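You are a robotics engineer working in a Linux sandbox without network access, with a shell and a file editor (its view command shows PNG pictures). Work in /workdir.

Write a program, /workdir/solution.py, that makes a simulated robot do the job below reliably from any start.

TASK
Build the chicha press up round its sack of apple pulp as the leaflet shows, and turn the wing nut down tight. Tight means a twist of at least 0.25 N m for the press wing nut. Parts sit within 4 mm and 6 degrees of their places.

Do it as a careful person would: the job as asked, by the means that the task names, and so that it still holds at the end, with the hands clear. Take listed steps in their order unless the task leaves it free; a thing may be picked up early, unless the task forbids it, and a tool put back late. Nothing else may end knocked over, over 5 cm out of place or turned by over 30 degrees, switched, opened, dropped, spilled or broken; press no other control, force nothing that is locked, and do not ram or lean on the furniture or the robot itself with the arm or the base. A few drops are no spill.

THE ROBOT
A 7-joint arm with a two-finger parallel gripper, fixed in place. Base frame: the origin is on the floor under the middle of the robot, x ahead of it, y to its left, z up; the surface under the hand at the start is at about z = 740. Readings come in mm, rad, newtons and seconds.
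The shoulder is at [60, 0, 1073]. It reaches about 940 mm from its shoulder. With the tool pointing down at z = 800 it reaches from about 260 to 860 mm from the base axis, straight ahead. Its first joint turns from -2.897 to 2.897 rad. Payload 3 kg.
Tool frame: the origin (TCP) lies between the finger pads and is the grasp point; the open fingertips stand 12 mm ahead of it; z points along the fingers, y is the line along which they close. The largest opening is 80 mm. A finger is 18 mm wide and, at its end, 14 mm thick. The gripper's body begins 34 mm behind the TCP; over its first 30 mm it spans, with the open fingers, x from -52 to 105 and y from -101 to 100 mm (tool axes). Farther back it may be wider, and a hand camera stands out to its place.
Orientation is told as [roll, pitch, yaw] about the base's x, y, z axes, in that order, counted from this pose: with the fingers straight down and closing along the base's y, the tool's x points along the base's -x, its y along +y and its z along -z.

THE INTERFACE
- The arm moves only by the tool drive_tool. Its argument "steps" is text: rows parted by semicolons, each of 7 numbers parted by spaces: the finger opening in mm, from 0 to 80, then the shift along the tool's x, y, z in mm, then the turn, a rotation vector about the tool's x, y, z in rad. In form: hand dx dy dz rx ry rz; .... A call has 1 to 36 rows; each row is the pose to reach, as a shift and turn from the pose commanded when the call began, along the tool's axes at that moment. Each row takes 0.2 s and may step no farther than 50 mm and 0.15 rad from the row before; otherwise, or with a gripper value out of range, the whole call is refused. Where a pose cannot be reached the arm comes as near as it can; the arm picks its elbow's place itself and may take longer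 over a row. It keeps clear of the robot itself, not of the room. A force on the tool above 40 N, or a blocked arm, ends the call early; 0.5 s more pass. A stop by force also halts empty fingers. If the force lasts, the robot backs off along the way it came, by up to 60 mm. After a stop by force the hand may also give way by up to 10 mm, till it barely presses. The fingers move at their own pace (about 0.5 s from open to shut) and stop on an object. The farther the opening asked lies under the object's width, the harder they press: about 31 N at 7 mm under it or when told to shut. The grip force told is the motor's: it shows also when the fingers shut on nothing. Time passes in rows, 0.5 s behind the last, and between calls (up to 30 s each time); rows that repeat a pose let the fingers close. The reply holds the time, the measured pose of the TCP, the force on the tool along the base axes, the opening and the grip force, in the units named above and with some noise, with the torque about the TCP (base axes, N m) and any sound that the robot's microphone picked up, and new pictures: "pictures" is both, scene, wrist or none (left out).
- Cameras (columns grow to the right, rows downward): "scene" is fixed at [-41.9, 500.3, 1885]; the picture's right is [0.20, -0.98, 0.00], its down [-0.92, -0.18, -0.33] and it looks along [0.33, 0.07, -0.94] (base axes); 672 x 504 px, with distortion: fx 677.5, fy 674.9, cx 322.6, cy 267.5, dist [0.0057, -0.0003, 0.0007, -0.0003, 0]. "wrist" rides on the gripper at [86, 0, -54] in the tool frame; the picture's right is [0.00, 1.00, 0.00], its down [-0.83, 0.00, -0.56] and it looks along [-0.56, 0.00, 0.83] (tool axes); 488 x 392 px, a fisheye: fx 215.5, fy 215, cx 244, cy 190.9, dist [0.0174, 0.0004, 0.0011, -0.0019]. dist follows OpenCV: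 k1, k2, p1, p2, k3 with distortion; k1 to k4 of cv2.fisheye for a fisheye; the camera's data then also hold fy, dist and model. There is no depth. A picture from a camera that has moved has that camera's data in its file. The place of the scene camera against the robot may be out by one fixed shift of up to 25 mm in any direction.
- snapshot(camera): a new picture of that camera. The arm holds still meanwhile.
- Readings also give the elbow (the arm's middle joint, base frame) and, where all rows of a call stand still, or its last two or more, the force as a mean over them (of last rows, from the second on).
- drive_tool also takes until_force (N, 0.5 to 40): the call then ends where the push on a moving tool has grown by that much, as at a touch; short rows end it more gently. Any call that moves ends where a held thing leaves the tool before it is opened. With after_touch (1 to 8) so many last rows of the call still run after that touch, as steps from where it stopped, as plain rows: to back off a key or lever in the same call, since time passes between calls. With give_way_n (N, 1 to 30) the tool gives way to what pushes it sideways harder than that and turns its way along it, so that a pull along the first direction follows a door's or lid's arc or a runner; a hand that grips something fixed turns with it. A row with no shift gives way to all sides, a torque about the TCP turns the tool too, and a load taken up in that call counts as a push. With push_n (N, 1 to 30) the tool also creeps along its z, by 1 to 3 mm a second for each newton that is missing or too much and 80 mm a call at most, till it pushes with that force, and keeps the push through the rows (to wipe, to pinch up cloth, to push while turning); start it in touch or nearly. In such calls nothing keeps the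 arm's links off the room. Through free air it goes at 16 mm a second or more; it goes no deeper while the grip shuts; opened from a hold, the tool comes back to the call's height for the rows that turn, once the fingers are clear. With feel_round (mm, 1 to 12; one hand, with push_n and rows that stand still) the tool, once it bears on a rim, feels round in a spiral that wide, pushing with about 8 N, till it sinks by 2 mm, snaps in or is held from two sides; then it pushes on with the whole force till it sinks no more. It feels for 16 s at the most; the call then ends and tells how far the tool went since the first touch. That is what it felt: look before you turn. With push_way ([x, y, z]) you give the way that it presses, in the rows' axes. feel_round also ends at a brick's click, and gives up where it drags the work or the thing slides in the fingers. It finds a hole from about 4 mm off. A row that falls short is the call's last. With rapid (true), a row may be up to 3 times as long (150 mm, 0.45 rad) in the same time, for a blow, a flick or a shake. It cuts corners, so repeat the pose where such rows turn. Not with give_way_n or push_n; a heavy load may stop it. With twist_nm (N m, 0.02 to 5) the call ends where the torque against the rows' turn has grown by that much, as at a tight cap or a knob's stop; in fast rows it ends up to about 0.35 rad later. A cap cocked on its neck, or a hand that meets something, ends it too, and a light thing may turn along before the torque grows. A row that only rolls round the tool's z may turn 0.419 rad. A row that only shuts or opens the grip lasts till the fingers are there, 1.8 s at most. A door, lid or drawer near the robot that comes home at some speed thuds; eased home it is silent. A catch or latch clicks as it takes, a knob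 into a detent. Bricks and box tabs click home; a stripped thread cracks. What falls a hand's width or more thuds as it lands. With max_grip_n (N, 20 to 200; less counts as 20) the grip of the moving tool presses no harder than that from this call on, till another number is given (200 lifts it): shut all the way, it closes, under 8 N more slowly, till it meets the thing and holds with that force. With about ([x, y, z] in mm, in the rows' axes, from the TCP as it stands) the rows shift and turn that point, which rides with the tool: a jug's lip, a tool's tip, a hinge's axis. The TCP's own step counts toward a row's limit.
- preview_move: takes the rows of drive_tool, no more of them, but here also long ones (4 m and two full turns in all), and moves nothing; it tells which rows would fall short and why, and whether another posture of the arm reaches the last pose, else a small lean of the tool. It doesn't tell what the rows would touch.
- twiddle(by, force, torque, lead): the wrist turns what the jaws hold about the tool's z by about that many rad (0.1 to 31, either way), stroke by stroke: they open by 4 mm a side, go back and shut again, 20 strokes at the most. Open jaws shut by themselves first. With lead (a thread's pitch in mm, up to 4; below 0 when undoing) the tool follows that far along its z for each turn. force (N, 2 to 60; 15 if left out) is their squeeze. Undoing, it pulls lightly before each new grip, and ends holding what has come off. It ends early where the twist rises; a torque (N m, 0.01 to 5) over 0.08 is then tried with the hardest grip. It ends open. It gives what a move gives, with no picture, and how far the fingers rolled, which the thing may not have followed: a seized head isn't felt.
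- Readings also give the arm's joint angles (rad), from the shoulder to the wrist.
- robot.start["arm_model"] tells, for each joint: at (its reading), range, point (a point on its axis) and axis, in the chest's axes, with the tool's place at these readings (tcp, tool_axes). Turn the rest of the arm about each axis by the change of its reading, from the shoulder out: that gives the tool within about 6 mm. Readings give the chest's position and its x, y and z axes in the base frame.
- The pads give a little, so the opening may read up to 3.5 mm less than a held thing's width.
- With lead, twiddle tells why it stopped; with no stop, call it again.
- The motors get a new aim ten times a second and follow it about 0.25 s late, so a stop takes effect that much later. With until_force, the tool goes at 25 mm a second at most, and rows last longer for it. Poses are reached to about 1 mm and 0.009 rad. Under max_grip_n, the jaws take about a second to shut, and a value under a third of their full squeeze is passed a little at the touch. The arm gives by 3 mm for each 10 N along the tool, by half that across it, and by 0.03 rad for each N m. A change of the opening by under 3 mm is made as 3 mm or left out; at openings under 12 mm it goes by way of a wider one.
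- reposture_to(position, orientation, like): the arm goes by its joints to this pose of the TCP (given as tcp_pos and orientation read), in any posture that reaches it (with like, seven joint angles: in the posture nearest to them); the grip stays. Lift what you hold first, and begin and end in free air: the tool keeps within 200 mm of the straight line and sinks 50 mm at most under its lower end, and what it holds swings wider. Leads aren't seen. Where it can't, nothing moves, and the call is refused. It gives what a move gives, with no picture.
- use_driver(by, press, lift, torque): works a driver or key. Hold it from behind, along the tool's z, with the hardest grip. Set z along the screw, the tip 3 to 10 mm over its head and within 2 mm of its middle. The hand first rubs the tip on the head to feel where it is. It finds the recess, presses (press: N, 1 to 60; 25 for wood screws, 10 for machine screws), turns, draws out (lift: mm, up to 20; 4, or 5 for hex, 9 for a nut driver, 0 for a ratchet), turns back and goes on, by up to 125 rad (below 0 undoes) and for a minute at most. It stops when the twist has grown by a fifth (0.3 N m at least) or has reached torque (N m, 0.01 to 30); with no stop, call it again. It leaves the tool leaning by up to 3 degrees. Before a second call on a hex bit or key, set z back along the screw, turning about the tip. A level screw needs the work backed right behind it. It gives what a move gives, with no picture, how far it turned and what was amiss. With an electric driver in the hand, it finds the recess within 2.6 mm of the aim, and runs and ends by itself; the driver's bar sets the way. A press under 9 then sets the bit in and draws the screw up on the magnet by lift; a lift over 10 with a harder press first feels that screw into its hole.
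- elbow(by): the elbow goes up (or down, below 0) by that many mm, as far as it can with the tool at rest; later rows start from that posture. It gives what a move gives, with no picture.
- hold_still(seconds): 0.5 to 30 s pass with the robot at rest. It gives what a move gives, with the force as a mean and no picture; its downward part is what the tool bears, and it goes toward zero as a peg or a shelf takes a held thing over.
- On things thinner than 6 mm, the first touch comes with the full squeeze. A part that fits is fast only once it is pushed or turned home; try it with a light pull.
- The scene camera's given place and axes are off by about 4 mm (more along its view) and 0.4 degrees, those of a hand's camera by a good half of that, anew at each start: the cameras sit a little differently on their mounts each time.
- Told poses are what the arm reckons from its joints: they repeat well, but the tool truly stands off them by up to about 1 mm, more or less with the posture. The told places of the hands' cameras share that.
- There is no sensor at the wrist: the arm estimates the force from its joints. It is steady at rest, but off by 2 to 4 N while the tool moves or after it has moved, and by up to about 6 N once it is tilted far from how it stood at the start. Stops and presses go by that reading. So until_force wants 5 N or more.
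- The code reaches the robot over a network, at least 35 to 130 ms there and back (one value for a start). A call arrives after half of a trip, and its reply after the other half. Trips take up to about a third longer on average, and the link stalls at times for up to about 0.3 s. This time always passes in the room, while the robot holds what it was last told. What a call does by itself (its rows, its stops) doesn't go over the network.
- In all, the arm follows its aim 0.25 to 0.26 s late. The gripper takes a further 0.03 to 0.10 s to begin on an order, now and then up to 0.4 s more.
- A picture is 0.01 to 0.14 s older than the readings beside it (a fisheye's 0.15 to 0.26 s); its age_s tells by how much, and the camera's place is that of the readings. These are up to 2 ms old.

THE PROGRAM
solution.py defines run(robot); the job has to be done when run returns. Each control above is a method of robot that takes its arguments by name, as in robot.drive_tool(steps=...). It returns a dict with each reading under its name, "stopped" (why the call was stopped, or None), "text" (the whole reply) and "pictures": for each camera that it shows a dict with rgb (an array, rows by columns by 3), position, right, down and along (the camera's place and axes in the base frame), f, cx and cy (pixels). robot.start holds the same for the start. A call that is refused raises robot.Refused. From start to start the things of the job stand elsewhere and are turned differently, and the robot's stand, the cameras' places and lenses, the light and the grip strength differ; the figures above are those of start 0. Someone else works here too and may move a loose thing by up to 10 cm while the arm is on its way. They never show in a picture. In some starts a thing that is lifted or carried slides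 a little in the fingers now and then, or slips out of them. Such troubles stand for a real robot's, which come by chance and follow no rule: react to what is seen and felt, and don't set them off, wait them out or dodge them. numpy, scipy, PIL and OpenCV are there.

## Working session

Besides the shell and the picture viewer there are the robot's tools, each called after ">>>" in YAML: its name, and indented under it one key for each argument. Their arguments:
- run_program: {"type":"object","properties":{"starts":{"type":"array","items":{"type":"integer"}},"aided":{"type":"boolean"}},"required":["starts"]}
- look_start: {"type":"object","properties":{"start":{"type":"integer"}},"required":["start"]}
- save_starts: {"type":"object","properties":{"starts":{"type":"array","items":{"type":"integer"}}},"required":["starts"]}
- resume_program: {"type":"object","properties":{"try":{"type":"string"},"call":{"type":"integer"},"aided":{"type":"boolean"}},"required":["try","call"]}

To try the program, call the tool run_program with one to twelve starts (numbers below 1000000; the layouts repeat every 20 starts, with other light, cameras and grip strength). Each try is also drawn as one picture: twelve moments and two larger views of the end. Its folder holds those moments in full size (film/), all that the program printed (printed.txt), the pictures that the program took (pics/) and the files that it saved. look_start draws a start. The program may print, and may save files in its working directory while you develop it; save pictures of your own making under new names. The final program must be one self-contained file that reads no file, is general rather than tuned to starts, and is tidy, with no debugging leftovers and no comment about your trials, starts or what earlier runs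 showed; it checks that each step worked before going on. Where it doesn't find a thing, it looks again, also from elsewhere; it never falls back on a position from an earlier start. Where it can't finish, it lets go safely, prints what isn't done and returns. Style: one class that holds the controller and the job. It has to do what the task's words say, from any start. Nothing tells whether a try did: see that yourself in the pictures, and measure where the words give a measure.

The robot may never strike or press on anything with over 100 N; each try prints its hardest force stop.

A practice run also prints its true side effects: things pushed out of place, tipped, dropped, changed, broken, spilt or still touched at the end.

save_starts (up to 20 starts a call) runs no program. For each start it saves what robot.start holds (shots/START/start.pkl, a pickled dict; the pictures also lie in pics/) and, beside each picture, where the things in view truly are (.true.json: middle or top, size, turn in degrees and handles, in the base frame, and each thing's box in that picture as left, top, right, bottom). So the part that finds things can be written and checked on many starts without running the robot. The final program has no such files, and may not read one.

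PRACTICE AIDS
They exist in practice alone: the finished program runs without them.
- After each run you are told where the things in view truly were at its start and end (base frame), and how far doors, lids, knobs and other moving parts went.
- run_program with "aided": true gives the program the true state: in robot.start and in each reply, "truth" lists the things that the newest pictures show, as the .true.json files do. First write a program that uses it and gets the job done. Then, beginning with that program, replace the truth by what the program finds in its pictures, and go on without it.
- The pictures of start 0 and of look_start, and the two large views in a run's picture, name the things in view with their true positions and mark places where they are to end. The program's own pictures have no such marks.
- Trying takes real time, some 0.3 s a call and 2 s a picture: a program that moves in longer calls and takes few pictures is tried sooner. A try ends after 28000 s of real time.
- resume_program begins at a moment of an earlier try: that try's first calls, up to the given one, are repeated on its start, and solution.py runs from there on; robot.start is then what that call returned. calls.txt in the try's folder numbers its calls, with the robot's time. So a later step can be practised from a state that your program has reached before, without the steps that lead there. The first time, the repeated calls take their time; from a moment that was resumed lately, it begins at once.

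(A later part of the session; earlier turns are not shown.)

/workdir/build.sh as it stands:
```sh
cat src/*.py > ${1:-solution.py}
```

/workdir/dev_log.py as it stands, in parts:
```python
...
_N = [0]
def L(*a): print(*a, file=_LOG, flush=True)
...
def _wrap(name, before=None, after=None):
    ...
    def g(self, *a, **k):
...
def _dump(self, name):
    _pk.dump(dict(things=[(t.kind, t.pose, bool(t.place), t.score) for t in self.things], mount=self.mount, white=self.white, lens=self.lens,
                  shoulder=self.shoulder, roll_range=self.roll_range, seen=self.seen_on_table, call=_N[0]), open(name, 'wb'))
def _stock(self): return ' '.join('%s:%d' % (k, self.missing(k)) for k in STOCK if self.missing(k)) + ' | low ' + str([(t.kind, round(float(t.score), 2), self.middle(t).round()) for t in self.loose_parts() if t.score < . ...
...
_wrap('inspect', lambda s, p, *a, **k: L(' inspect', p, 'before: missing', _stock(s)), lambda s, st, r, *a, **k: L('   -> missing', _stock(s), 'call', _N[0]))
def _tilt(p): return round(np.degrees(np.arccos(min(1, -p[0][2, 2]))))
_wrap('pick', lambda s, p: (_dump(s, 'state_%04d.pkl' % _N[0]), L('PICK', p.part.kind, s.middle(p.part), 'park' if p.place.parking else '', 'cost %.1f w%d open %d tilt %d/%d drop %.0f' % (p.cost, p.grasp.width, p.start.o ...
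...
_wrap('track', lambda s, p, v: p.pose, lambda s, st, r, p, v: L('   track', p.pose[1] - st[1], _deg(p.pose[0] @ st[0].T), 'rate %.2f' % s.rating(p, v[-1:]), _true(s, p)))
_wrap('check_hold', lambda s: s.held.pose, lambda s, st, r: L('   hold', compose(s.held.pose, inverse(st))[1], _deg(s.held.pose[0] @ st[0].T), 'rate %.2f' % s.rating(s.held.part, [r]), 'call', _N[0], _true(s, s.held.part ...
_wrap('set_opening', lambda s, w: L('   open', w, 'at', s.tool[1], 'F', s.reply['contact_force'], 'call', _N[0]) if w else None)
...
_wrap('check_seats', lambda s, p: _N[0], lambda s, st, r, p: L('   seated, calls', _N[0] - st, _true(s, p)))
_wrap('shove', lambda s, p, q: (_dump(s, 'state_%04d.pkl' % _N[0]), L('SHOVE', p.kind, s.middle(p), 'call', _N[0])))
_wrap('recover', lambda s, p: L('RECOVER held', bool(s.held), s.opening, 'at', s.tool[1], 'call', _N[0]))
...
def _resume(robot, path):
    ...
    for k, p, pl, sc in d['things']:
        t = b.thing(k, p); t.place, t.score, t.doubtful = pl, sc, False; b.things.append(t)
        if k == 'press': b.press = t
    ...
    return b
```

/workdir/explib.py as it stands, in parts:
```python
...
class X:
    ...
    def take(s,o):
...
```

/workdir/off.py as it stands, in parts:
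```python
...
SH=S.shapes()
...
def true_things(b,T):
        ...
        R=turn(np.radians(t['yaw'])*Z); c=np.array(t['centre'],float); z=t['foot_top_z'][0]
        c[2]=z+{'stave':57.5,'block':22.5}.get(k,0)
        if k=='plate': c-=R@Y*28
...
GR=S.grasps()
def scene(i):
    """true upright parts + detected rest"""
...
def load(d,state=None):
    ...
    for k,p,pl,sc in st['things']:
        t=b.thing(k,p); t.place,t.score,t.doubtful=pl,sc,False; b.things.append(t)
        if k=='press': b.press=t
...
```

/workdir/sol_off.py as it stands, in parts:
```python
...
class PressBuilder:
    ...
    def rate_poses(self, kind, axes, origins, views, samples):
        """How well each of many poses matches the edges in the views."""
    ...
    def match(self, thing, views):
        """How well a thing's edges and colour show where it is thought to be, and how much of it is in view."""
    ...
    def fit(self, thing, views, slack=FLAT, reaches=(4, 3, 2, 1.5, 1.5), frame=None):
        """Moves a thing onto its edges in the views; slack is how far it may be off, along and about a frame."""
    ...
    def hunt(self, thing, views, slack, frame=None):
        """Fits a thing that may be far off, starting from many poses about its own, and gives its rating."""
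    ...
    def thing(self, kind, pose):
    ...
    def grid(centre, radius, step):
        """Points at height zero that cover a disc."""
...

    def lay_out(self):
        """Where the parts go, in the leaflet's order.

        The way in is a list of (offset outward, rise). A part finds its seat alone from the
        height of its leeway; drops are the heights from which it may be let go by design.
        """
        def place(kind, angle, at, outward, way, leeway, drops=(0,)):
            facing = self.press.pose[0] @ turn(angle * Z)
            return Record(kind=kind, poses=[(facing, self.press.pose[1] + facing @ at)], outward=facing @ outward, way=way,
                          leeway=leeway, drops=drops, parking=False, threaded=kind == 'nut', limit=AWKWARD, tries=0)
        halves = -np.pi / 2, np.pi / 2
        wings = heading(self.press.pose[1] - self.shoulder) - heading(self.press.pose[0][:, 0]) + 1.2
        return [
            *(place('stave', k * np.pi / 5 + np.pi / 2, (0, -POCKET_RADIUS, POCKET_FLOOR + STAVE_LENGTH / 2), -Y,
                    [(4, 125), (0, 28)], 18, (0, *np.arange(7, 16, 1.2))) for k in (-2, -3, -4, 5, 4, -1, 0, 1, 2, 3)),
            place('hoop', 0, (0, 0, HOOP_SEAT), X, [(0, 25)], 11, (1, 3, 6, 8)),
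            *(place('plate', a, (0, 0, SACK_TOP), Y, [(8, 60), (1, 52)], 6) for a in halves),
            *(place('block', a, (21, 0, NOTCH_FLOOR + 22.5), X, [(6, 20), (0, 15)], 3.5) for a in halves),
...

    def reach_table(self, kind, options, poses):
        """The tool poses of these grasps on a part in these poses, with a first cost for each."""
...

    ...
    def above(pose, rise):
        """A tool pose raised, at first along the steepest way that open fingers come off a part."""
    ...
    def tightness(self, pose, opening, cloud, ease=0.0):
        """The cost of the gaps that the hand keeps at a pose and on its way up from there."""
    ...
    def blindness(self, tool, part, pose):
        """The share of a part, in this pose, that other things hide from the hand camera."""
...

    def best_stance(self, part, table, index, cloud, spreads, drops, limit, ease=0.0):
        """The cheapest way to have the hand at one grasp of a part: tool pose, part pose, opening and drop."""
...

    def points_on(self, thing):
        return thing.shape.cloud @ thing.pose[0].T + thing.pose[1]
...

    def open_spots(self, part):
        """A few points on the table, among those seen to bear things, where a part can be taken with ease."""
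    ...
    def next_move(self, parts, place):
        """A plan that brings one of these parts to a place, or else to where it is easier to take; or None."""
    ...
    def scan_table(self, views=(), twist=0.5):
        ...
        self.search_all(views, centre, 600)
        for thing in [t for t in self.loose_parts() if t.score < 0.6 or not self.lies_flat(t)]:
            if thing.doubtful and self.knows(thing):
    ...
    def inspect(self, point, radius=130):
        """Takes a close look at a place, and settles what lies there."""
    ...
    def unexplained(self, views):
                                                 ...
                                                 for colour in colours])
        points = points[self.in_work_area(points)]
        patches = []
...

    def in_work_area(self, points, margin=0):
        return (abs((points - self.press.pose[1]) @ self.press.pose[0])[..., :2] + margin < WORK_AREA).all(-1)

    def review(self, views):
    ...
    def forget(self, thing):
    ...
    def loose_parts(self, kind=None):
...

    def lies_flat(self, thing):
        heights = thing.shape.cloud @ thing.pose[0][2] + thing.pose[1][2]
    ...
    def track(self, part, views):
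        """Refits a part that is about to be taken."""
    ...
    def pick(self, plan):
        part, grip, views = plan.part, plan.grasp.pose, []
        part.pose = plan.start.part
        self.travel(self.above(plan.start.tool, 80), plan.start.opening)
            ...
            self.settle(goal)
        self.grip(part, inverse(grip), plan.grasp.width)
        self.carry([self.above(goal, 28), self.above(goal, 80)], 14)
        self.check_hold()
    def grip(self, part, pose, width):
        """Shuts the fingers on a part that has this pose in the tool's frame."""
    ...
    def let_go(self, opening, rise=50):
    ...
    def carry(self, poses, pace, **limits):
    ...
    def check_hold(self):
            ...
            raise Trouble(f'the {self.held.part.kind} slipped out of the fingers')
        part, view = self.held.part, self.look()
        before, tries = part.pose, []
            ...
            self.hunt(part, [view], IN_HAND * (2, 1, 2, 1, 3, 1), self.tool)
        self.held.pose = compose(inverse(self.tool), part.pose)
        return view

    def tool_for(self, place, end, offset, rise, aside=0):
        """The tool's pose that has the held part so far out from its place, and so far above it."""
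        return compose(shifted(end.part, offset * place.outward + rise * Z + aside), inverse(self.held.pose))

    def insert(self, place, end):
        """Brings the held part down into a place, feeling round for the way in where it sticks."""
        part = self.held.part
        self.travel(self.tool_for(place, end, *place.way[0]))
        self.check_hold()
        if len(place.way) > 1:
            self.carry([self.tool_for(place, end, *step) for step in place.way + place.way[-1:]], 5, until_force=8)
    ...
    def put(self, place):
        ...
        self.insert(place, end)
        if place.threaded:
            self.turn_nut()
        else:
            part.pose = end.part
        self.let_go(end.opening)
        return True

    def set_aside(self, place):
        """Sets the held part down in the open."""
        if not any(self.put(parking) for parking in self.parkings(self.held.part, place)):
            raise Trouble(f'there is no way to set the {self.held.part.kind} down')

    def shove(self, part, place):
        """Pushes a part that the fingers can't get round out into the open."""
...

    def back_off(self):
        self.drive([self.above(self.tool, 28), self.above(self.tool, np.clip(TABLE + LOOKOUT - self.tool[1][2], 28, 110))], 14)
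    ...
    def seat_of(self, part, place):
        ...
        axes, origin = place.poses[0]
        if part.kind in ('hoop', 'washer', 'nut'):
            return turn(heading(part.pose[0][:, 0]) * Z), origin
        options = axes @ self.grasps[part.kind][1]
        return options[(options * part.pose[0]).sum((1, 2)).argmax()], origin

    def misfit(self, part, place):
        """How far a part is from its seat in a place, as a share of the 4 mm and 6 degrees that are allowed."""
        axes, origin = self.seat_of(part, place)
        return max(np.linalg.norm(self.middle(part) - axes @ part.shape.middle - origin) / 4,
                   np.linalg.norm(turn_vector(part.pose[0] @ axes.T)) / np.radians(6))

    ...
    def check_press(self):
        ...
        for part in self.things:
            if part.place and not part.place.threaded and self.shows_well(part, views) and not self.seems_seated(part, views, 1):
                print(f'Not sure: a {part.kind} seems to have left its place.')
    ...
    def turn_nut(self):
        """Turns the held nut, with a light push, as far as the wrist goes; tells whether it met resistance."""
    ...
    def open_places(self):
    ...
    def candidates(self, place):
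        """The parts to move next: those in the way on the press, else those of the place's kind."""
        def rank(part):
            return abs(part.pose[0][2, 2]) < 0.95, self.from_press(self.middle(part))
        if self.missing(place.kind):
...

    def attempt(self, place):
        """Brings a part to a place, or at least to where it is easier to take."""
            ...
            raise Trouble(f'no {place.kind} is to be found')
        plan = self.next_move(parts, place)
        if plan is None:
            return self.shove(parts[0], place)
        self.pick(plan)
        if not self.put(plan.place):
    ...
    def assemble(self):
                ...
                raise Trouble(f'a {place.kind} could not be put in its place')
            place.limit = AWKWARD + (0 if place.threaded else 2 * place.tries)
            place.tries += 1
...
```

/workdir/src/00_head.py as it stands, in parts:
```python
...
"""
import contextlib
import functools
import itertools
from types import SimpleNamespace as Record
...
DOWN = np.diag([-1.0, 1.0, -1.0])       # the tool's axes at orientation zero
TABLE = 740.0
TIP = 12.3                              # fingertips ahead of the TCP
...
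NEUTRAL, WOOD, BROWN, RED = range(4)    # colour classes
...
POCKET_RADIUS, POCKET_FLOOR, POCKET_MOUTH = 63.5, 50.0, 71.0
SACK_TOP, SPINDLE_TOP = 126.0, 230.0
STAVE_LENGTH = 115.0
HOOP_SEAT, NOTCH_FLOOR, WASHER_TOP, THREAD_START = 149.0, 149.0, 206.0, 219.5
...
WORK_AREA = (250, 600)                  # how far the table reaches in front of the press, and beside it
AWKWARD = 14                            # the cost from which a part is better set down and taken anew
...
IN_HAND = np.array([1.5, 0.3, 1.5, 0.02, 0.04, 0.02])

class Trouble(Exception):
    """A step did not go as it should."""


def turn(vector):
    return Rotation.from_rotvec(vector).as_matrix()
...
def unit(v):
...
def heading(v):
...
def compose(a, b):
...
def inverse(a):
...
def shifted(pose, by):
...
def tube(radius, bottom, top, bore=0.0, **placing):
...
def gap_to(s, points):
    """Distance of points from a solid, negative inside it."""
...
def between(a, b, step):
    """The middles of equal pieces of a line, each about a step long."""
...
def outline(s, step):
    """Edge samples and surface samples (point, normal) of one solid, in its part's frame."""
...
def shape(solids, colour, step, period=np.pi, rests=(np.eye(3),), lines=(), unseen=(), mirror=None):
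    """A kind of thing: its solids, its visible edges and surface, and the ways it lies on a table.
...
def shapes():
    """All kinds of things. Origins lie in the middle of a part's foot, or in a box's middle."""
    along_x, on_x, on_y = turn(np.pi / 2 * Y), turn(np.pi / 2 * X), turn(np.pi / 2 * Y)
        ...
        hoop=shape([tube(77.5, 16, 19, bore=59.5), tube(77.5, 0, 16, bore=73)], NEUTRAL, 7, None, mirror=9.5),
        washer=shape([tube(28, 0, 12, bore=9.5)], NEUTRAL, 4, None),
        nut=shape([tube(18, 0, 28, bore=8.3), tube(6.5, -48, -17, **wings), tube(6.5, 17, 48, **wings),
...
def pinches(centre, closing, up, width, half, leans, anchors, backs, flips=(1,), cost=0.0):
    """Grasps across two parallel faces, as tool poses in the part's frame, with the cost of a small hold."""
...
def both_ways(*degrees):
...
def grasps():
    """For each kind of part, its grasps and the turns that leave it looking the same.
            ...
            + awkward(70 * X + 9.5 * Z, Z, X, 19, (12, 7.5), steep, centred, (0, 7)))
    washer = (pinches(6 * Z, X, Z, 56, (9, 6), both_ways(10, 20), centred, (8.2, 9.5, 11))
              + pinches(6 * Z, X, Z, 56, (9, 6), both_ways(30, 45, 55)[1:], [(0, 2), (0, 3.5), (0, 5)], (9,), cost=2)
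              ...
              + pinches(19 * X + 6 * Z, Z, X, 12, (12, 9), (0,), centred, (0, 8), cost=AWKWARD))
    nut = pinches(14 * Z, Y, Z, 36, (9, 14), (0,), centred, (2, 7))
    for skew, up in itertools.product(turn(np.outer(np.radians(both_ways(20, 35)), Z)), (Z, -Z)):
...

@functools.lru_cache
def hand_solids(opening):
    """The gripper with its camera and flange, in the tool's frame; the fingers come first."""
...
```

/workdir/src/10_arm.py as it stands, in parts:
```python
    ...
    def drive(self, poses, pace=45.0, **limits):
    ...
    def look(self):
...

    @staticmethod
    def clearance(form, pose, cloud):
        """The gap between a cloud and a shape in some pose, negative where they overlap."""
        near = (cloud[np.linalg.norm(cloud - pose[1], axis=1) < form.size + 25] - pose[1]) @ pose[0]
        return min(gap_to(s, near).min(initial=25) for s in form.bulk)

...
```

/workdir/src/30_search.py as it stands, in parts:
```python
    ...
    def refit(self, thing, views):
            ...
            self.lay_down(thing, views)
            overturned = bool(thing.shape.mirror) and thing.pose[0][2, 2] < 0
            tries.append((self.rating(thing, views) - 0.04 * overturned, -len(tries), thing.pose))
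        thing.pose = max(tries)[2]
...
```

```bash
cd /workdir && cat > ed.py <<'E'
def sub(path, old, new):
    s=open(path).read(); assert s.count(old)==1, (path, old[:60], s.count(old)); open(path,'w').write(s.replace(old,new))
def cut(path, start, end, new):
    s=open(path).read(); assert s.count(start)==1,(start,s.count(start)); i=s.index(start); j=s.index(end,i+1) if end else len(s); open(path,'w').write(s[:i]+new+s[j:])
H,A,V,S,P,U,J=['/workdir/src/'+n+'.py' for n in '00_head 10_arm 20_vision 30_search 40_plan 45_survey 50_job'.split()]
E
python3 - <<'E'
from ed import *
sub(S,"""            tries.append((self.rating(thing, views) - 0.04 * overturned, -len(tries), thing.pose))""",
"""            tries.append((self.rating(thing, views) - 0.04 * overturned - 0.2 * self.overlaps(thing), -len(tries), thing.pose))""")
sub(H,"washer=shape([tube(28, 0, 12, bore=9.5)], NEUTRAL, 4, None),","washer=shape([tube(28, -6, 6, bore=9.5)], NEUTRAL, 4, None),")
cut(H,"    washer = (pinches(6 * Z","    nut = pinches(14 * Z, Y",'''    washer = (pinches(0, X, Z, 56, (9, 6), both_ways(10, 20), centred, (8.2, 9.5, 11))
              + pinches(0, X, Z, 56, (9, 6), both_ways(30, 45, 55)[1:], [(0, 2), (0, 3.5), (0, 5)], (9,), cost=2)
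              + pinches(0, X, Z, 56, (9, 6), (70, 90), centred, (4, 10), cost=AWKWARD)
              + pinches(19 * X, Z, X, 12, (12, 9), (0,), centred, (0, 8), cost=AWKWARD))
''')
sub(H,'''"""All kinds of things. Origins lie in the middle of a part's foot, or in a box's middle."""''','''"""All kinds of things. An origin lies in the part's foot, or in its middle where it has no top side."""''')
sub(H,"""@functools.lru_cache
def hand_solids""","""def corners(solids):
    return np.array([corner for s in solids for corner in itertools.product(*zip(s.low, s.high))])


@functools.lru_cache
def hand_solids""")

cut(P,"    def lay_out","    def reach_table",'''    def lay_out(self):
        """Where the parts go, in the leaflet's order."""
        def place(kind, angle, at, outward, way, leeway, drops=(0,)):
            facing = self.press.pose[0] @ turn(angle * Z)
            return Place(kind, [(facing, self.press.pose[1] + facing @ at)], way, leeway, facing @ outward, drops)
        halves = -np.pi / 2, np.pi / 2
        wings = heading(self.press.pose[1] - self.shoulder) - heading(self.press.pose[0][:, 0]) + 1.2
        return [
            *(place('stave', k * np.pi / 5 + np.pi / 2, (0, -POCKET_RADIUS, POCKET_FLOOR + STAVE_LENGTH / 2), -Y,
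                    [(4, 125), (0, 28)], 18, (0, *np.arange(7, 16, 1.2))) for k in (-2, -3, -4, 5, 4, -1, 0, 1, 2, 3)),
            place('hoop', 0, (0, 0, HOOP_SEAT), X, [(0, 25)], 11, (1, 3, 6, 8)),
            *(place('plate', a, (0, 0, SACK_TOP), Y, [(8, 60), (1, 52)], 6) for a in halves),
            *(place('block', a, (21, 0, NOTCH_FLOOR + 22.5), X, [(6, 20), (0, 15)], 3.5) for a in halves),
            place('washer', 0, (0, 0, WASHER_TOP - 6), X, [(0, SPINDLE_TOP - WASHER_TOP + 19)], 20),
            place('nut', wings, (0, 0, THREAD_START), X, [(0, 19)], 4)]

''')
cut(P,"    def reach_table","    @staticmethod\n    def above",'''    def reach_table(self, kind, options, poses, levelling=0.0):
        """The tool poses of these grasps on a part in these poses, with a first cost for each.

        With levelling, the hand is held more level by that angle, and the part turns as the fingers shut.
        """
        symmetry = self.grasps[kind][1]
        part_axes = np.concatenate([axes @ symmetry for axes, _ in poses])
        part_origins = np.repeat([origin for _, origin in poses], len(symmetry), 0)
        axes = part_axes @ np.array([g.pose[0] for g in options])[:, None]
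        points = np.einsum('sij,gj->gsi', part_axes, [g.pose[1] for g in options]) + part_origins
        if levelling:
            slopes = np.clip(np.arcsin(0.999 * axes[..., 2, 1:2]), -levelling, levelling)
            axes = turn((slopes * unit(np.cross(Z, axes[..., 1]))).reshape(-1, 3)).reshape(axes.shape) @ axes
        tilt = np.arccos(np.clip(-axes[..., 2, 2], -1, 1))
        usable = (tilt < 1.15) & (abs(axes[..., 2, 1]) < 0.8)
        lowest = points[..., 2] + TIP * axes[..., 2, 2] - 9 * abs(axes[..., 2, 0]) - TABLE
        body = (axes[usable][:, 2] @ corners(hand_solids(0)[6:]).T).min(1) + points[usable][:, 2] + 2 - TABLE
        lowest[usable] = np.minimum(lowest[usable], body)
        usable &= lowest > -15
        costs = np.full(tilt.shape, np.inf)
        costs[usable] = 4 * tilt[usable] ** 2 + np.max([self.posture(axes[usable], points[usable] + rise * Z).strain
                                                        for rise in (0, 80)], 0)
        return Record(axes=axes, points=points, costs=costs, lowest=lowest, options=options,
                      part_axes=part_axes, part_origins=part_origins)

''')
cut(P,"    def best_stance","    def points_on",'''    def wariness(self, tool):
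        """The cost of a tool pose near those at which something went wrong."""
        return 4 * sum(np.linalg.norm(at - tool[1]) < 40 and (axes * tool[0]).sum() > 2.97 for axes, at in self.mishaps)

    def best_stance(self, part, table, index, cloud, spreads, drops, limit, ease=0.0):
        """The cheapest way to have the hand at one grasp of a part: tool pose, part pose, opening and drop."""
        best, width = Record(cost=np.inf), table.options[index].width
        for k in np.argsort(table.costs[index]):
            tool, pose = (table.axes[index, k], table.points[index, k]), (table.part_axes[k], table.part_origins[k])
            if table.costs[index, k] >= min(best.cost, limit):
                break
            if table.lowest[index, k] + max(drops) < 1.5 - ease:
                continue
            least = table.costs[index, k] + self.wariness(tool)
            least += 8 * self.blindness(shifted(tool, 25 * Z), part, shifted(pose, 25 * Z)) ** 2
            for (rank, spread), drop in itertools.product(enumerate(spreads), drops):
                cost, opening = least + 0.8 * rank + 0.02 * drop ** 2, min(width + spread, 80)
                if cost < min(best.cost, limit):
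                    cost += self.tightness(shifted(tool, drop * Z), opening, cloud, ease)
                    if cost < min(best.cost, limit):
                        best = Record(cost=cost, tool=tool, part=pose, opening=opening, drop=drop)
        return best

    def plans(self, part, places, levelling=0.0):
        """The cheapest way to take a part to each of these places in turn, where there is one."""
        grips = self.grasps[part.kind][0]
        pick, others = self.reach_table(part.kind, grips, [part.pose], levelling), self.cloud([part])
        everything = np.vstack([others, self.points_on(part) - Z])
        costs, starts = np.array([g.cost for g in grips]) + pick.costs.min(1), {}
        for place in places:
            indices, best, limit = np.flatnonzero(costs < place.limit), None, place.limit
            if not len(indices):
                continue
            put = self.reach_table(part.kind, [grips[k] for k in indices], place.poses)
            for bound, row, k in sorted(zip(costs[indices] + put.costs.min(1), itertools.count(), indices)):
                if bound >= limit:
                    break
                if k not in starts:
                    starts[k] = self.best_stance(part, pick, k, everything, (26, 18) if levelling else (13, 7), (0,), 2 * AWKWARD)
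                    costs[k] = grips[k].cost + starts[k].cost
                end = self.best_stance(part, put, row, others, place.spreads, place.drops, limit - costs[k])
                if costs[k] + end.cost < limit:
                    limit = costs[k] + end.cost
                    best = Record(part=part, place=place, grasp=grips[k], start=starts[k], end=end, cost=limit)
            if best:
                yield best

    def stance_with_held(self, place):
        """How to have the held part at a place, as it now sits in the fingers; None where that can't be done."""
        part, grasp = self.held.part, Record(pose=inverse(self.held.pose), width=self.held.width)
        table = self.reach_table(part.kind, [grasp], place.poses)
        end = self.best_stance(part, table, 0, self.cloud(), place.spreads, place.drops, 2 * AWKWARD, 1.5)
        return end if np.isfinite(end.cost) else None

''')
cut(P,"    def open_spots",None,'''    def comfort(self, points, cloud):
        """How good points on the table are for taking a part there: clear of tall things and in easy reach."""
        tall = cKDTree(cloud[cloud[:, 2] > TABLE + 60, :2]).query(points[..., :2])[0]
        radius = np.linalg.norm(points[..., :2] - self.shoulder[:2], axis=-1)
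        return 0.5 * np.minimum(tall, 190) - 0.4 * np.maximum(abs(radius - 525) - 60, 0)

    def open_spots(self, part):
        """A few points on the table, among those seen to bear things, where a part can be taken with ease."""
        hull = cv2.convexHull(np.array(self.seen_on_table, np.float32))
        cells = self.grid(self.press.pose[1], 600, 20)
        cells = cells[[cv2.pointPolygonTest(hull, (x, y), True) > 10 for x, y, _ in cells]]
        cloud = self.cloud([part])
        room = cKDTree(cloud[:, :2]).query(cells[:, :2])[0] - part.shape.span
        merit = (2 * np.minimum(room, 40) + self.comfort(cells, cloud)
                 - 0.03 * np.linalg.norm(cells[:, :2] - part.pose[1][:2], axis=1))
        spots = []
        while len(spots) < 3 and np.isfinite(merit).any():
            spots.append(cells[merit.argmax()])
            merit[(np.linalg.norm(cells - spots[-1], axis=1) < 110) | (room < 10)] = -np.inf
        return spots

    @staticmethod
    def on_table(part, spot, turns):
        """Poses of a part, turned in these ways, that touch the table with its middle over a spot."""
        return [(axes, np.r_[(spot - axes @ part.shape.middle)[:2], TABLE - (part.shape.cloud @ axes[2]).min()]) for axes in turns]

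    def stands(self, part, pose=None):
        """Whether a part is the right way up."""
        return ((pose or part.pose)[0] @ self.grasps[part.kind][1])[:, 2, 2].max() > 0.95

    def parkings(self, part, place, rests=None):
        """Ways to set a part down in the open, those first from which it is easiest to bring to its place."""
        now = abs(part.pose[0][2]).argmax()
        rests = sorted(rests or part.shape.rests, key=lambda rest: (rest[2, 2] < 0.5, abs(rest[2]).argmax() == now))
        for rest, spot in itertools.product(rests, self.open_spots(part)):
            spin = heading(spot - self.shoulder)
            if rest[2, 2] > 0.5:
                spin += heading(place.poses[0][0][:, 0]) - heading(place.poses[0][1] - self.shoulder)
            else:
                spin -= heading(rest[:, part.shape.long_axis])
            for spins in ([spin], spin + np.arange(1, 12) * np.pi / 6):
                poses = self.on_table(part, spot, turn(np.outer(spins, Z)) @ rest)
                yield Place(part.kind, poses, [(0, 15)], 4, limit=2 * AWKWARD)

    def tippings(self, part, tilts=(20, 40, 55, 70, 90, 120, 150, 180)):
        """Ways to set a part down tilted, so that it tips over by itself; the most upright ones come first."""
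        spins, spots = turn(np.outer(np.arange(8) * np.pi / 4, Z)), self.open_spots(part)[:2]
        ways = [X] if part.kind in ('hoop', 'washer') else [X, Y, -X, -Y]
        for tilt, spot in itertools.product(np.radians(tilts), spots):
            poses = self.on_table(part, spot, np.concatenate([spins @ turn(tilt * way) for way in ways]))
            yield Place(part.kind, poses, [(0, 25)], 20, spreads=(45, 25, 10), limit=2.5 * AWKWARD, tilted=True)

    def helps(self, part, pose, place):
        """Whether a part in this pose would be out of the way, fit to go to its place, or at least to be stood up."""
        if part.kind != place.kind:
            return True
        before, part.pose = part.pose, pose
        stands = () if self.stands(part) else self.parkings(part, place, part.shape.rests[:1])
        found = any(self.plans(part, itertools.chain([place], stands)))
        part.pose = before
        return found

    def moves(self, parts, place):
        """Plans that bring one of these parts to a place, then those that bring one to where it is easier to take."""
        for part in parts:
            if part.kind == place.kind:
                yield from self.plans(part, [place])
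        for levelling, part in itertools.product((0, 0.35), parts):
            for plan in self.plans(part, self.parkings(part, place), levelling):
                if self.helps(part, plan.end.part, place):
                    yield plan
        for tilts in ((20, 40, 55, 70), (90, 120, 150, 180)):
            for part, levelling in itertools.product(parts, (0, 0.35)):
                yield from self.plans(part, self.tippings(part, tilts), levelling)

    def pushes(self, part):
        """For each direction in which a part can slide, the shift that frees it most; the best come first."""
        others, centre, found = self.cloud([part]), self.middle(part), []
        least = min(6, self.clearance(part.shape, part.pose, others) - 1.5)
        for direction in turn(np.outer(np.arange(24) * np.pi / 12, Z)) @ X:
            shifts = np.array(list(itertools.takewhile(
                lambda shift: self.clearance(part.shape, shifted(part.pose, shift), others) > least
                and self.from_edge(centre + shift) > min(60, self.from_edge(centre)),
                np.outer(np.arange(10, 111, 10), direction))))[3:]
            if len(shifts):
                gains = 2 * self.comfort(centre + shifts, others) + 0.25 * shifts @ direction
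                gains += 15 * abs(direction @ part.pose[0][:, part.shape.long_axis]) ** 8
                found.append((-gains.max(), len(found), shifts[gains.argmax()]))
        return [shift for _, _, shift in sorted(found)]

    def shove_for(self, part, shift):
        """Where the shut fingers start and end to push a part so far; None where there is no room for them."""
        others, body, centre, direction = self.cloud([part]), self.points_on(part), self.middle(part), unit(shift)
        bottom, backs, best = body[:, 2].min(), np.outer(np.arange(0, 130, 5), direction), Record(cost=9)
        leans = [0 * X] + [tilt * turn(k * np.pi / 4 * Z) @ X for tilt in (0.4, 0.6, 0.8) for k in range(8)]
        for lean, quarter, high in itertools.product(leans, range(4), (0, 1)):
            axes = turn(lean) @ turn((heading(direction) + quarter * np.pi / 2) * Z) @ DOWN
            tip = centre[2] if high else bottom + np.clip(0.3 * (centre[2] - bottom), 3, 10)
            point = np.r_[centre[:2], tip + 9 * abs(axes[2, 0]) + 14.5 * abs(axes[2, 1])] - TIP * axes[:, 2]
            cost = lean @ lean + 3 * high + self.posture(axes, point + shift - backs[10]).strain
            if cost >= best.cost:
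                continue
            local = (body[::3] + backs[:, None] - point) @ axes
            gaps = np.min([gap_to(s, local).min(1) for s in hand_solids(0)[:7]], 0)
            start = axes, point - backs[np.flatnonzero(np.r_[True, gaps[1:-1] < 7])[-1] + 1]
            end = shifted(start, shift + 8 * direction)
            cost += self.wariness(start) + max(self.posture(*start).strain, self.posture(*self.above(start, 80)).strain)
            if cost < best.cost:
                cost += self.tightness(start, 0, np.vstack([others, body]), -2)
            if cost < best.cost:
                cost += self.tightness(end, 0, others, -2)
            if cost < best.cost and min(min(self.room((axes, p), 0, others)) for p in between(start[1], end[1], 20)) > 3:
                best = Record(cost=cost, part=part, start=start, end=end, shift=shift)
        return best if best.cost < 9 else None

    def plan_shove(self, part, place):
        """The push that frees a part, or else the one that gives it most room; or None."""
        shoves = list(itertools.islice(filter(None, (self.shove_for(part, shift) for shift in self.pushes(part))), 6))
        helpful = (shove for shove in shoves if self.helps(part, shifted(part.pose, shove.shift), place))
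        return next(itertools.chain(helpful, shoves), None)
''')
sub(H,"""class Trouble(Exception):
    \"\"\"A step did not go as it should.\"\"\"
""","""Place = functools.partial(Record)
""") if 0 else None
sub(H,"""def turn(vector):""","""@dataclasses.dataclass(eq=False)
class Place:
    \"\"\"Somewhere to put a part.\"\"\"
    kind: str
    poses: list                         # any of these will do
    way: list                           # the way in, as (offset outward, rise)
    leeway: float                       # the height from which the part finds its seat alone
    outward: tuple = (1.0, 0.0, 0.0)
    drops: tuple = (0,)                 # heights at which the fingers may let go
    spreads: tuple = (5,)               # how far they may open there
    limit: float = AWKWARD              # the highest cost of a plan that leads here
    tilted: bool = False
    tries: int = 0


def turn(vector):""")
sub(H,"import contextlib\n","import contextlib\nimport dataclasses\n")

sub(U,"""    def in_work_area(self, points, margin=0):
        return (abs((points - self.press.pose[1]) @ self.press.pose[0])[..., :2] + margin < WORK_AREA).all(-1)
""","""    def from_edge(self, points):
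        \"\"\"How far points lie inside the work area.\"\"\"
        return (WORK_AREA - abs((points - self.press.pose[1]) @ self.press.pose[0])[..., :2]).min(-1)
""")
sub(U,"points = points[self.in_work_area(points)]","points = points[self.from_edge(points) > -30]")
sub(U,"if t.score < 0.6 or not self.lies_flat(t)]:","if t.score < 0.6 or not self.lies_flat(t) or self.overturned(t)]:")
sub(U,"""    def lies_flat(self, thing):""","""    @staticmethod
    def overturned(thing):
        return bool(thing.shape.mirror) and thing.pose[0][2, 2] < 0

    def lies_flat(self, thing):""")
sub(S,"""            overturned = bool(thing.shape.mirror) and thing.pose[0][2, 2] < 0
            tries.append((self.rating(thing, views) - 0.04 * overturned - 0.2 * self.overlaps(thing), -len(tries), thing.pose))""",
"""            doubt = 0.04 * self.overturned(thing) + 0.2 * self.overlaps(thing)
            tries.append((self.rating(thing, views) - doubt, -len(tries), thing.pose))""")

# job
sub(J,"        part, grip, views = plan.part, plan.grasp.pose, []\n","        part, grip, views = plan.part, compose(inverse(plan.start.part), plan.start.tool), []\n")
sub(J,"""        self.grip(part, inverse(grip), plan.grasp.width)
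        self.carry([self.above(goal, 28), self.above(goal, 80)], 14)""","""        self.grip(part, inverse(plan.grasp.pose), plan.grasp.width)
        self.carry([self.above(goal, 28), self.above(goal, 50)], 14)""")
cut(J,"        part, view = self.held.part, self.look()","        self.held.pose = compose",'''        part, views = self.held.part, [self.look()]
        starts, tries = [part.pose, part.pose, *self.swung_poses(part, views)], []
        for k, pose in enumerate(starts):
            part.pose = pose
            self.fit(part, views, IN_HAND, (14, 10, 7, 5, 3, 2, 1.5) if k == 1 else (4, 3, 2, 1.5), self.tool)
            tries.append((self.match(part, views).edges - 0.03 * min(k, 2), -k, part.pose))
        edges, _, part.pose = max(tries)
        if edges < 0.4:
            self.hunt(part, views, IN_HAND * (2, 1, 2, 1, 3, 1), self.tool)
''')
sub(J,"""        self.held.pose = compose(inverse(self.tool), part.pose)
        return view
""","""        self.held.pose = compose(inverse(self.tool), part.pose)

    def swung_poses(self, part, views):
        \"\"\"The likeliest poses of a held part that has slid down and swung round between the pads.\"\"\"
        (_, closing, along), pads = self.tool[0].T, self.tool[1] + 6 * self.tool[0][:, 2]
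        down = unit(closing[2] * closing - Z + 0.01 * along)
        poses = [compose((turn(angle * closing), pads), shifted(part.pose, slide * down - pads))
                 for angle in np.linspace(-1.3, 1.3, 53) for slide in (0, 3, 6, 9)]
        scores = self.rate_poses(part.kind, *map(np.array, zip(*poses)), views, 150)
        return [poses[k] for k in np.argsort(-scores)[:4]]
""")
sub(J,"offset * place.outward + rise * Z + aside","offset * np.array(place.outward) + rise * Z + aside")
sub(J,"""        if place.threaded:
            self.turn_nut()
        else:
            part.pose = end.part
        self.let_go(end.opening)
        return True
""","""        if place is self.places[-1]:
            self.turn_nut()
        else:
            part.pose = end.part
        self.let_go(end.opening)
        if place.tilted:
            self.find_again(part)
        return True

    def find_again(self, part, shift=0):
        \"\"\"Takes the hand off a part that has been set moving, and sees how it has come to rest.\"\"\"
        self.back_off()
        self.forget(part)
        self.inspect(self.middle(part) + shift, 150)
""")
sub(J,"""        if not any(self.put(parking) for parking in self.parkings(self.held.part, place)):
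            raise Trouble(f'there is no way to set the {self.held.part.kind} down')
""","""        part = self.held.part
        if not any(map(self.put, itertools.chain(self.parkings(part, place), self.tippings(part)))):
            raise Trouble(f'there is no way to set the {part.kind} down')
""")
cut(J,"    def shove(self","    def back_off",'''    def shove(self, plan):
        """Pushes a part that the fingers can't get round out into the open."""
        self.travel(self.above(plan.start, 80), 0)
        self.track(plan.part, [self.look()])
        if self.drive([self.above(plan.start, 28), plan.start], 5, until_force=7):
            raise Trouble(f'the fingers met something beside the {plan.part.kind}')
        if self.drive([plan.end], 5, until_force=10):
            self.mishaps.append(plan.start)
        self.drive([shifted(self.tool, -6 * unit(plan.shift))], 5)
        self.find_again(plan.part, plan.shift)

''')
cut(J,"        if part.kind in ('hoop', 'washer', 'nut'):\n            return turn","    def misfit",'''        options = axes @ self.grasps[part.kind][1]
        axes = options[(options * part.pose[0]).sum((1, 2)).argmax()]
        if part.kind in ('hoop', 'washer', 'nut'):
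            axes = turn((heading(part.pose[0][:, 0]) - heading(axes[:, 0])) * Z) @ axes
        return axes, origin

''')
sub(J,"not part.place.threaded and","part.kind != 'nut' and")
sub(J,"return abs(part.pose[0][2, 2]) < 0.95, self.from_press","return not self.stands(part), self.from_press")
cut(J,"        plan = self.next_move(parts, place)","        self.pick(plan)",'''        plan = next(self.moves(parts, place), None)
        if plan is None:
            shove = next(filter(None, (self.plan_shove(part, place) for part in parts)), None)
            if shove:
                return self.shove(shove)
            plan = next(self.moves(self.neighbours(parts), place), None)
        if plan is None:
            raise Trouble(f'the {parts[0].kind} can be neither taken nor pushed free')
''')
sub(J,"""    def attempt(self, place):""","""    def neighbours(self, parts):
        \"\"\"The other loose parts near these, the nearest first.\"\"\"
        def distance(other):
            return min(np.linalg.norm(self.middle(other) - self.middle(part)) for part in parts)
        return sorted((other for other in self.loose_parts() if 0 < distance(other) < 170), key=distance)

    def attempt(self, place):""")
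sub(J,"(0 if place.threaded else 2 * place.tries)","(0 if place.kind == 'nut' else 2 * place.tries)")
E
cat t10.py; grep -n "plan(\|threaded\|\.parking\|next_move" src/*.py dev_log.py off.py
```

```text
from off import *
tl=lambda p: np.degrees(np.arccos(min(1,-p[0][2,2])))
for i in map(int,sys.argv[1:]):
    b=scene(i); t=time.time(); out=[]; b.scan_table=lambda **k:None
    for pl in b.places:
      for n in range(6):
        parts=b.candidates(pl); pl.limit=AWKWARD+(0 if pl.threaded else 2*n)
        if not parts: out.append(pl.kind+':none'); break
        t1=time.time(); p=b.next_move(parts,pl)
        if p is None:
            x=parts[0]; s=b.plan_shove(x,pl)
            if s is None: out.append(x.kind+' STUCK'); x.pose=pl.poses[0]; x.place=pl; break
            out.append('%s SHOVE(%s tilt %d %.0fs)'%(x.kind,(s.shift@b.press.pose[0])[:2].round(),tl(s.start),time.time()-t1)); x.pose=shifted(x.pose,s.shift); continue
        x=p.part; x.pose=p.end.part
        if p.place is pl:
            x.place=pl; out.append('%s%.0f(t%d w%d d%.0f)'%(pl.kind[0],p.cost,tl(p.end.tool),p.grasp.width,p.end.drop) if p.cost>8 or n else 'f' if p.grasp.width==11 else '%.0f'%p.end.drop); break
        out.append('%s PARK(%.0f t%d,%d z%.0f %.0fs)'%(x.kind,p.cost,tl(p.start.tool),tl(p.end.tool),abs(x.pose[0][2,2]),time.time()-t1))
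    print(i,'%.0fs'%(time.time()-t),' '.join(out),flush=True)
src/40_plan.py:194:        stands = () if self.stands(part) else self.parkings(part, place, part.shape.rests[:1])
src/40_plan.py:205:            for plan in self.plans(part, self.parkings(part, place), levelling):
src/50_job.py:123:        if not any(map(self.put, itertools.chain(self.parkings(part, place), self.tippings(part)))):
dev_log.py:45:_wrap('pick', lambda s, p: (_dump(s, 'state_%04d.pkl' % _N[0]), L('PICK', p.part.kind, s.middle(p.part), 'park' if p.place.parking else '', 'cost %.1f w%d open %d tilt %d/%d drop %.0f' % (p.cost, p.grasp.width, p.start.opening, _tilt(p.start.tool), _tilt(p.end.tool), p.end.drop), 'call', _N[0], 't', s.reply['time'], 'cpu %.0f' % _time.process_time())),
```

```bash
cd /workdir && export OMP_NUM_THREADS=1 OPENBLAS_NUM_THREADS=1 && python3 - <<'E'
from ed import *
sub(P,"""    def stands(self, part, pose=None):""","""    def stands(self, part):""")
sub(P,"((pose or part.pose)[0] @","(part.pose[0] @")
D='/workdir/dev_log.py'
sub(D,"'park' if p.place.parking else ''","'tip %d' % np.degrees(np.arccos(p.end.part[0][2, 2].clip(-1, 1))) if p.place.tilted else '' if p.place in s.places else 'park'")
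sub(D,"s.rating(s.held.part, [r])","s.rating(s.held.part, [s._view])")
sub(D,"def _tilt(p)","_wrap('look', None, lambda s, st, r: setattr(s, '_view', r))\ndef _tilt(p)")
sub(D,"_wrap('shove', lambda s, p, q: (_dump(s, 'state_%04d.pkl' % _N[0]), L('SHOVE', p.kind, s.middle(p), 'call', _N[0])))","_wrap('shove', lambda s, p: (_dump(s, 'state_%04d.pkl' % _N[0]), L('SHOVE', p.part.kind, s.middle(p.part), p.shift, 'tilt', _tilt(p.start), 'cost %.1f' % p.cost, 'call', _N[0], 'cpu %.0f' % _time.process_time())))")
sub(D,"call=_N[0]), open(name","call=_N[0], v=2), open(name")
sub(D,"        t = b.thing(k, p); t.place","        if k == 'washer' and not d.get('v'): p = p[0], p[1] + 6 * p[0][:, 2]\n        t = b.thing(k, p); t.place")
O='/workdir/off.py'
sub(O,"{'stave':57.5,'block':22.5}","{'stave':57.5,'block':22.5,'washer':6}")
sub(O,"        t=b.thing(k,p); t.place,t.score","        if k=='washer' and not st.get('v'): p=p[0],p[1]+6*p[0][:,2]\n        t=b.thing(k,p); t.place,t.score")
E
cat >> off.py <<'E'
from scipy.spatial import ConvexHull
_HULL={}
def hull_com(kind):
    if kind not in _HULL:
        f=SH[kind]; g=np.random.default_rng(0).uniform(f.cloud.min(0),f.cloud.max(0),(200000,3)); g=g[np.min([gap_to(s,g) for s in f.solids],0)<0]
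        c=np.vstack([outline(s,1.5)[0][:,:3] for s in f.solids]); _HULL[kind]=c[ConvexHull(c).vertices]-g.mean(0),g.mean(0)
    return _HULL[kind]
def topple(kind,pose):
    """quasi-static rest on the table"""
    h,com=hull_com(kind); R=pose[0]; at=R@com+pose[1]; rg=np.random.default_rng(0)
    for step in (.03,)*120+(.01,)*30+(.002,)*40+(.0004,)*30:
        a=rg.uniform(0,6.3)+np.arange(48)*np.pi/24; T=np.concatenate([[R],turn(step*np.c_[np.cos(a),np.sin(a),0*a])@R]); R=T[(-(T[:,2]@h.T).min(1)).argmin()]
    k=abs(R[2]).argmax()
    if abs(R[2,k])>.9995: R=turn(np.cross(R[:,k]*np.sign(R[2,k]),Z))@R
    return R,np.r_[(at-R@com)[:2],TABLE-(h@R[2]).min()-R[2]@com]
tl=lambda p: np.degrees(np.arccos(min(1,-p[0][2,2])))
ptl=lambda p: np.degrees(np.arccos(np.clip(p[0][2,2],-1,1)))
def ladder(b,pl,out,n_max=6):
    b.scan_table=lambda **k:None
    for n in range(n_max):
        parts=b.candidates(pl); pl.limit=AWKWARD+(0 if pl.kind=='nut' else 2*n)
        if not parts: out.append(pl.kind+':none'); return False
        t1=time.time(); p=next(b.moves(parts,pl),None)
        if p is None:
            s=next(filter(None,(b.plan_shove(x,pl) for x in parts)),None)
            if s:
                x=s.part; out.append('%s SHOVE(%s tilt %d %.0fs)'%(x.kind,(s.shift@b.press.pose[0])[:2].round(),tl(s.start),time.time()-t1)); x.pose=shifted(x.pose,s.shift); continue
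            p=next(b.moves(b.neighbours(parts),pl),None)
        if p is None: x=parts[0]; out.append(x.kind+' STUCK'); x.pose=pl.poses[0]; x.place=pl; return False
        x=p.part; x.pose=p.end.part
        if p.place is pl:
            x.place=pl; out.append('%s%.0f(t%d w%d d%.0f)'%(pl.kind[0],p.cost,tl(p.end.tool),p.grasp.width,p.end.drop) if p.cost>8 or n else 'f' if p.grasp.width==11 else '%.0f'%p.end.drop); return True
        lv='L' if p.start.opening-p.grasp.width>14 else ''
        if p.place.tilted:
            x.pose=topple(x.kind,x.pose); out.append('%s TIP%s(%.0f w%d t%d,%d %d->%d %.0fs)'%(x.kind,lv,p.cost,p.grasp.width,tl(p.start.tool),tl(p.end.tool),ptl(p.end.part),ptl(x.pose),time.time()-t1))
        else: out.append('%s PARK%s(%.0f w%d t%d,%d z%.0f %.0fs)'%(x.kind,lv,p.cost,p.grasp.width,tl(p.start.tool),tl(p.end.tool),abs(x.pose[0][2,2]),time.time()-t1))
    out.append('LOOP'); x.pose=pl.poses[0]; x.place=pl
    return False
E
cat > t10.py <<'E'
from off import *
for i in map(int,sys.argv[1:]):
    b=scene(i); t=time.time(); out=[]
    for pl in b.places: ladder(b,pl,out)
    print(i,'%.0fs'%(time.time()-t),' '.join(out),flush=True)
E
cat > t24.py <<'E'
from off import *
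print({k:len(v[0]) for k,v in GR.items()})
for d,s in (('022_start53','0386'),('022_start56','0356')):
    b=load(d,s); out=[]
    for pl in [p for p in b.open_places() if p.kind=='plate']: ladder(b,pl,out)
    print(d,' '.join(out),flush=True)
b=load('022_start53','0348'); place=b.open_places()[0]
for part in b.loose_parts('plate'):
    for p in b.plans(part,[place]): print(p.cost,p.grasp.cost,p.grasp.pose[1],p.start.cost,p.end.cost, b.room(p.start.tool,p.start.opening,b.cloud()), b.room(p.end.tool,p.end.opening,b.cloud([part])))
E
python3 t24.py
```

```text
{'stave': 368, 'block': 403, 'plate': 584, 'hoop': 176, 'washer': 39, 'nut': 398}
022_start53 plate TIPL(24 w12 t50,62 39->0 1s) p4(t0 w18 d0)
022_start56 plate PARK(4 w14 t30,29 z1 2s) p4(t0 w18 d0) plate TIPL(21 w54 t47,40 20->0 0s) p4(t0 w18 d0)
4.4212500000001 1.0 [ 0.  29.  35.9] 0.9600000000000524 2.4612500000000472 (np.float64(0.5999999999999872), np.float64(25.0)) (np.float64(7.996752127553849), np.float64(3.3999999999999737))
```

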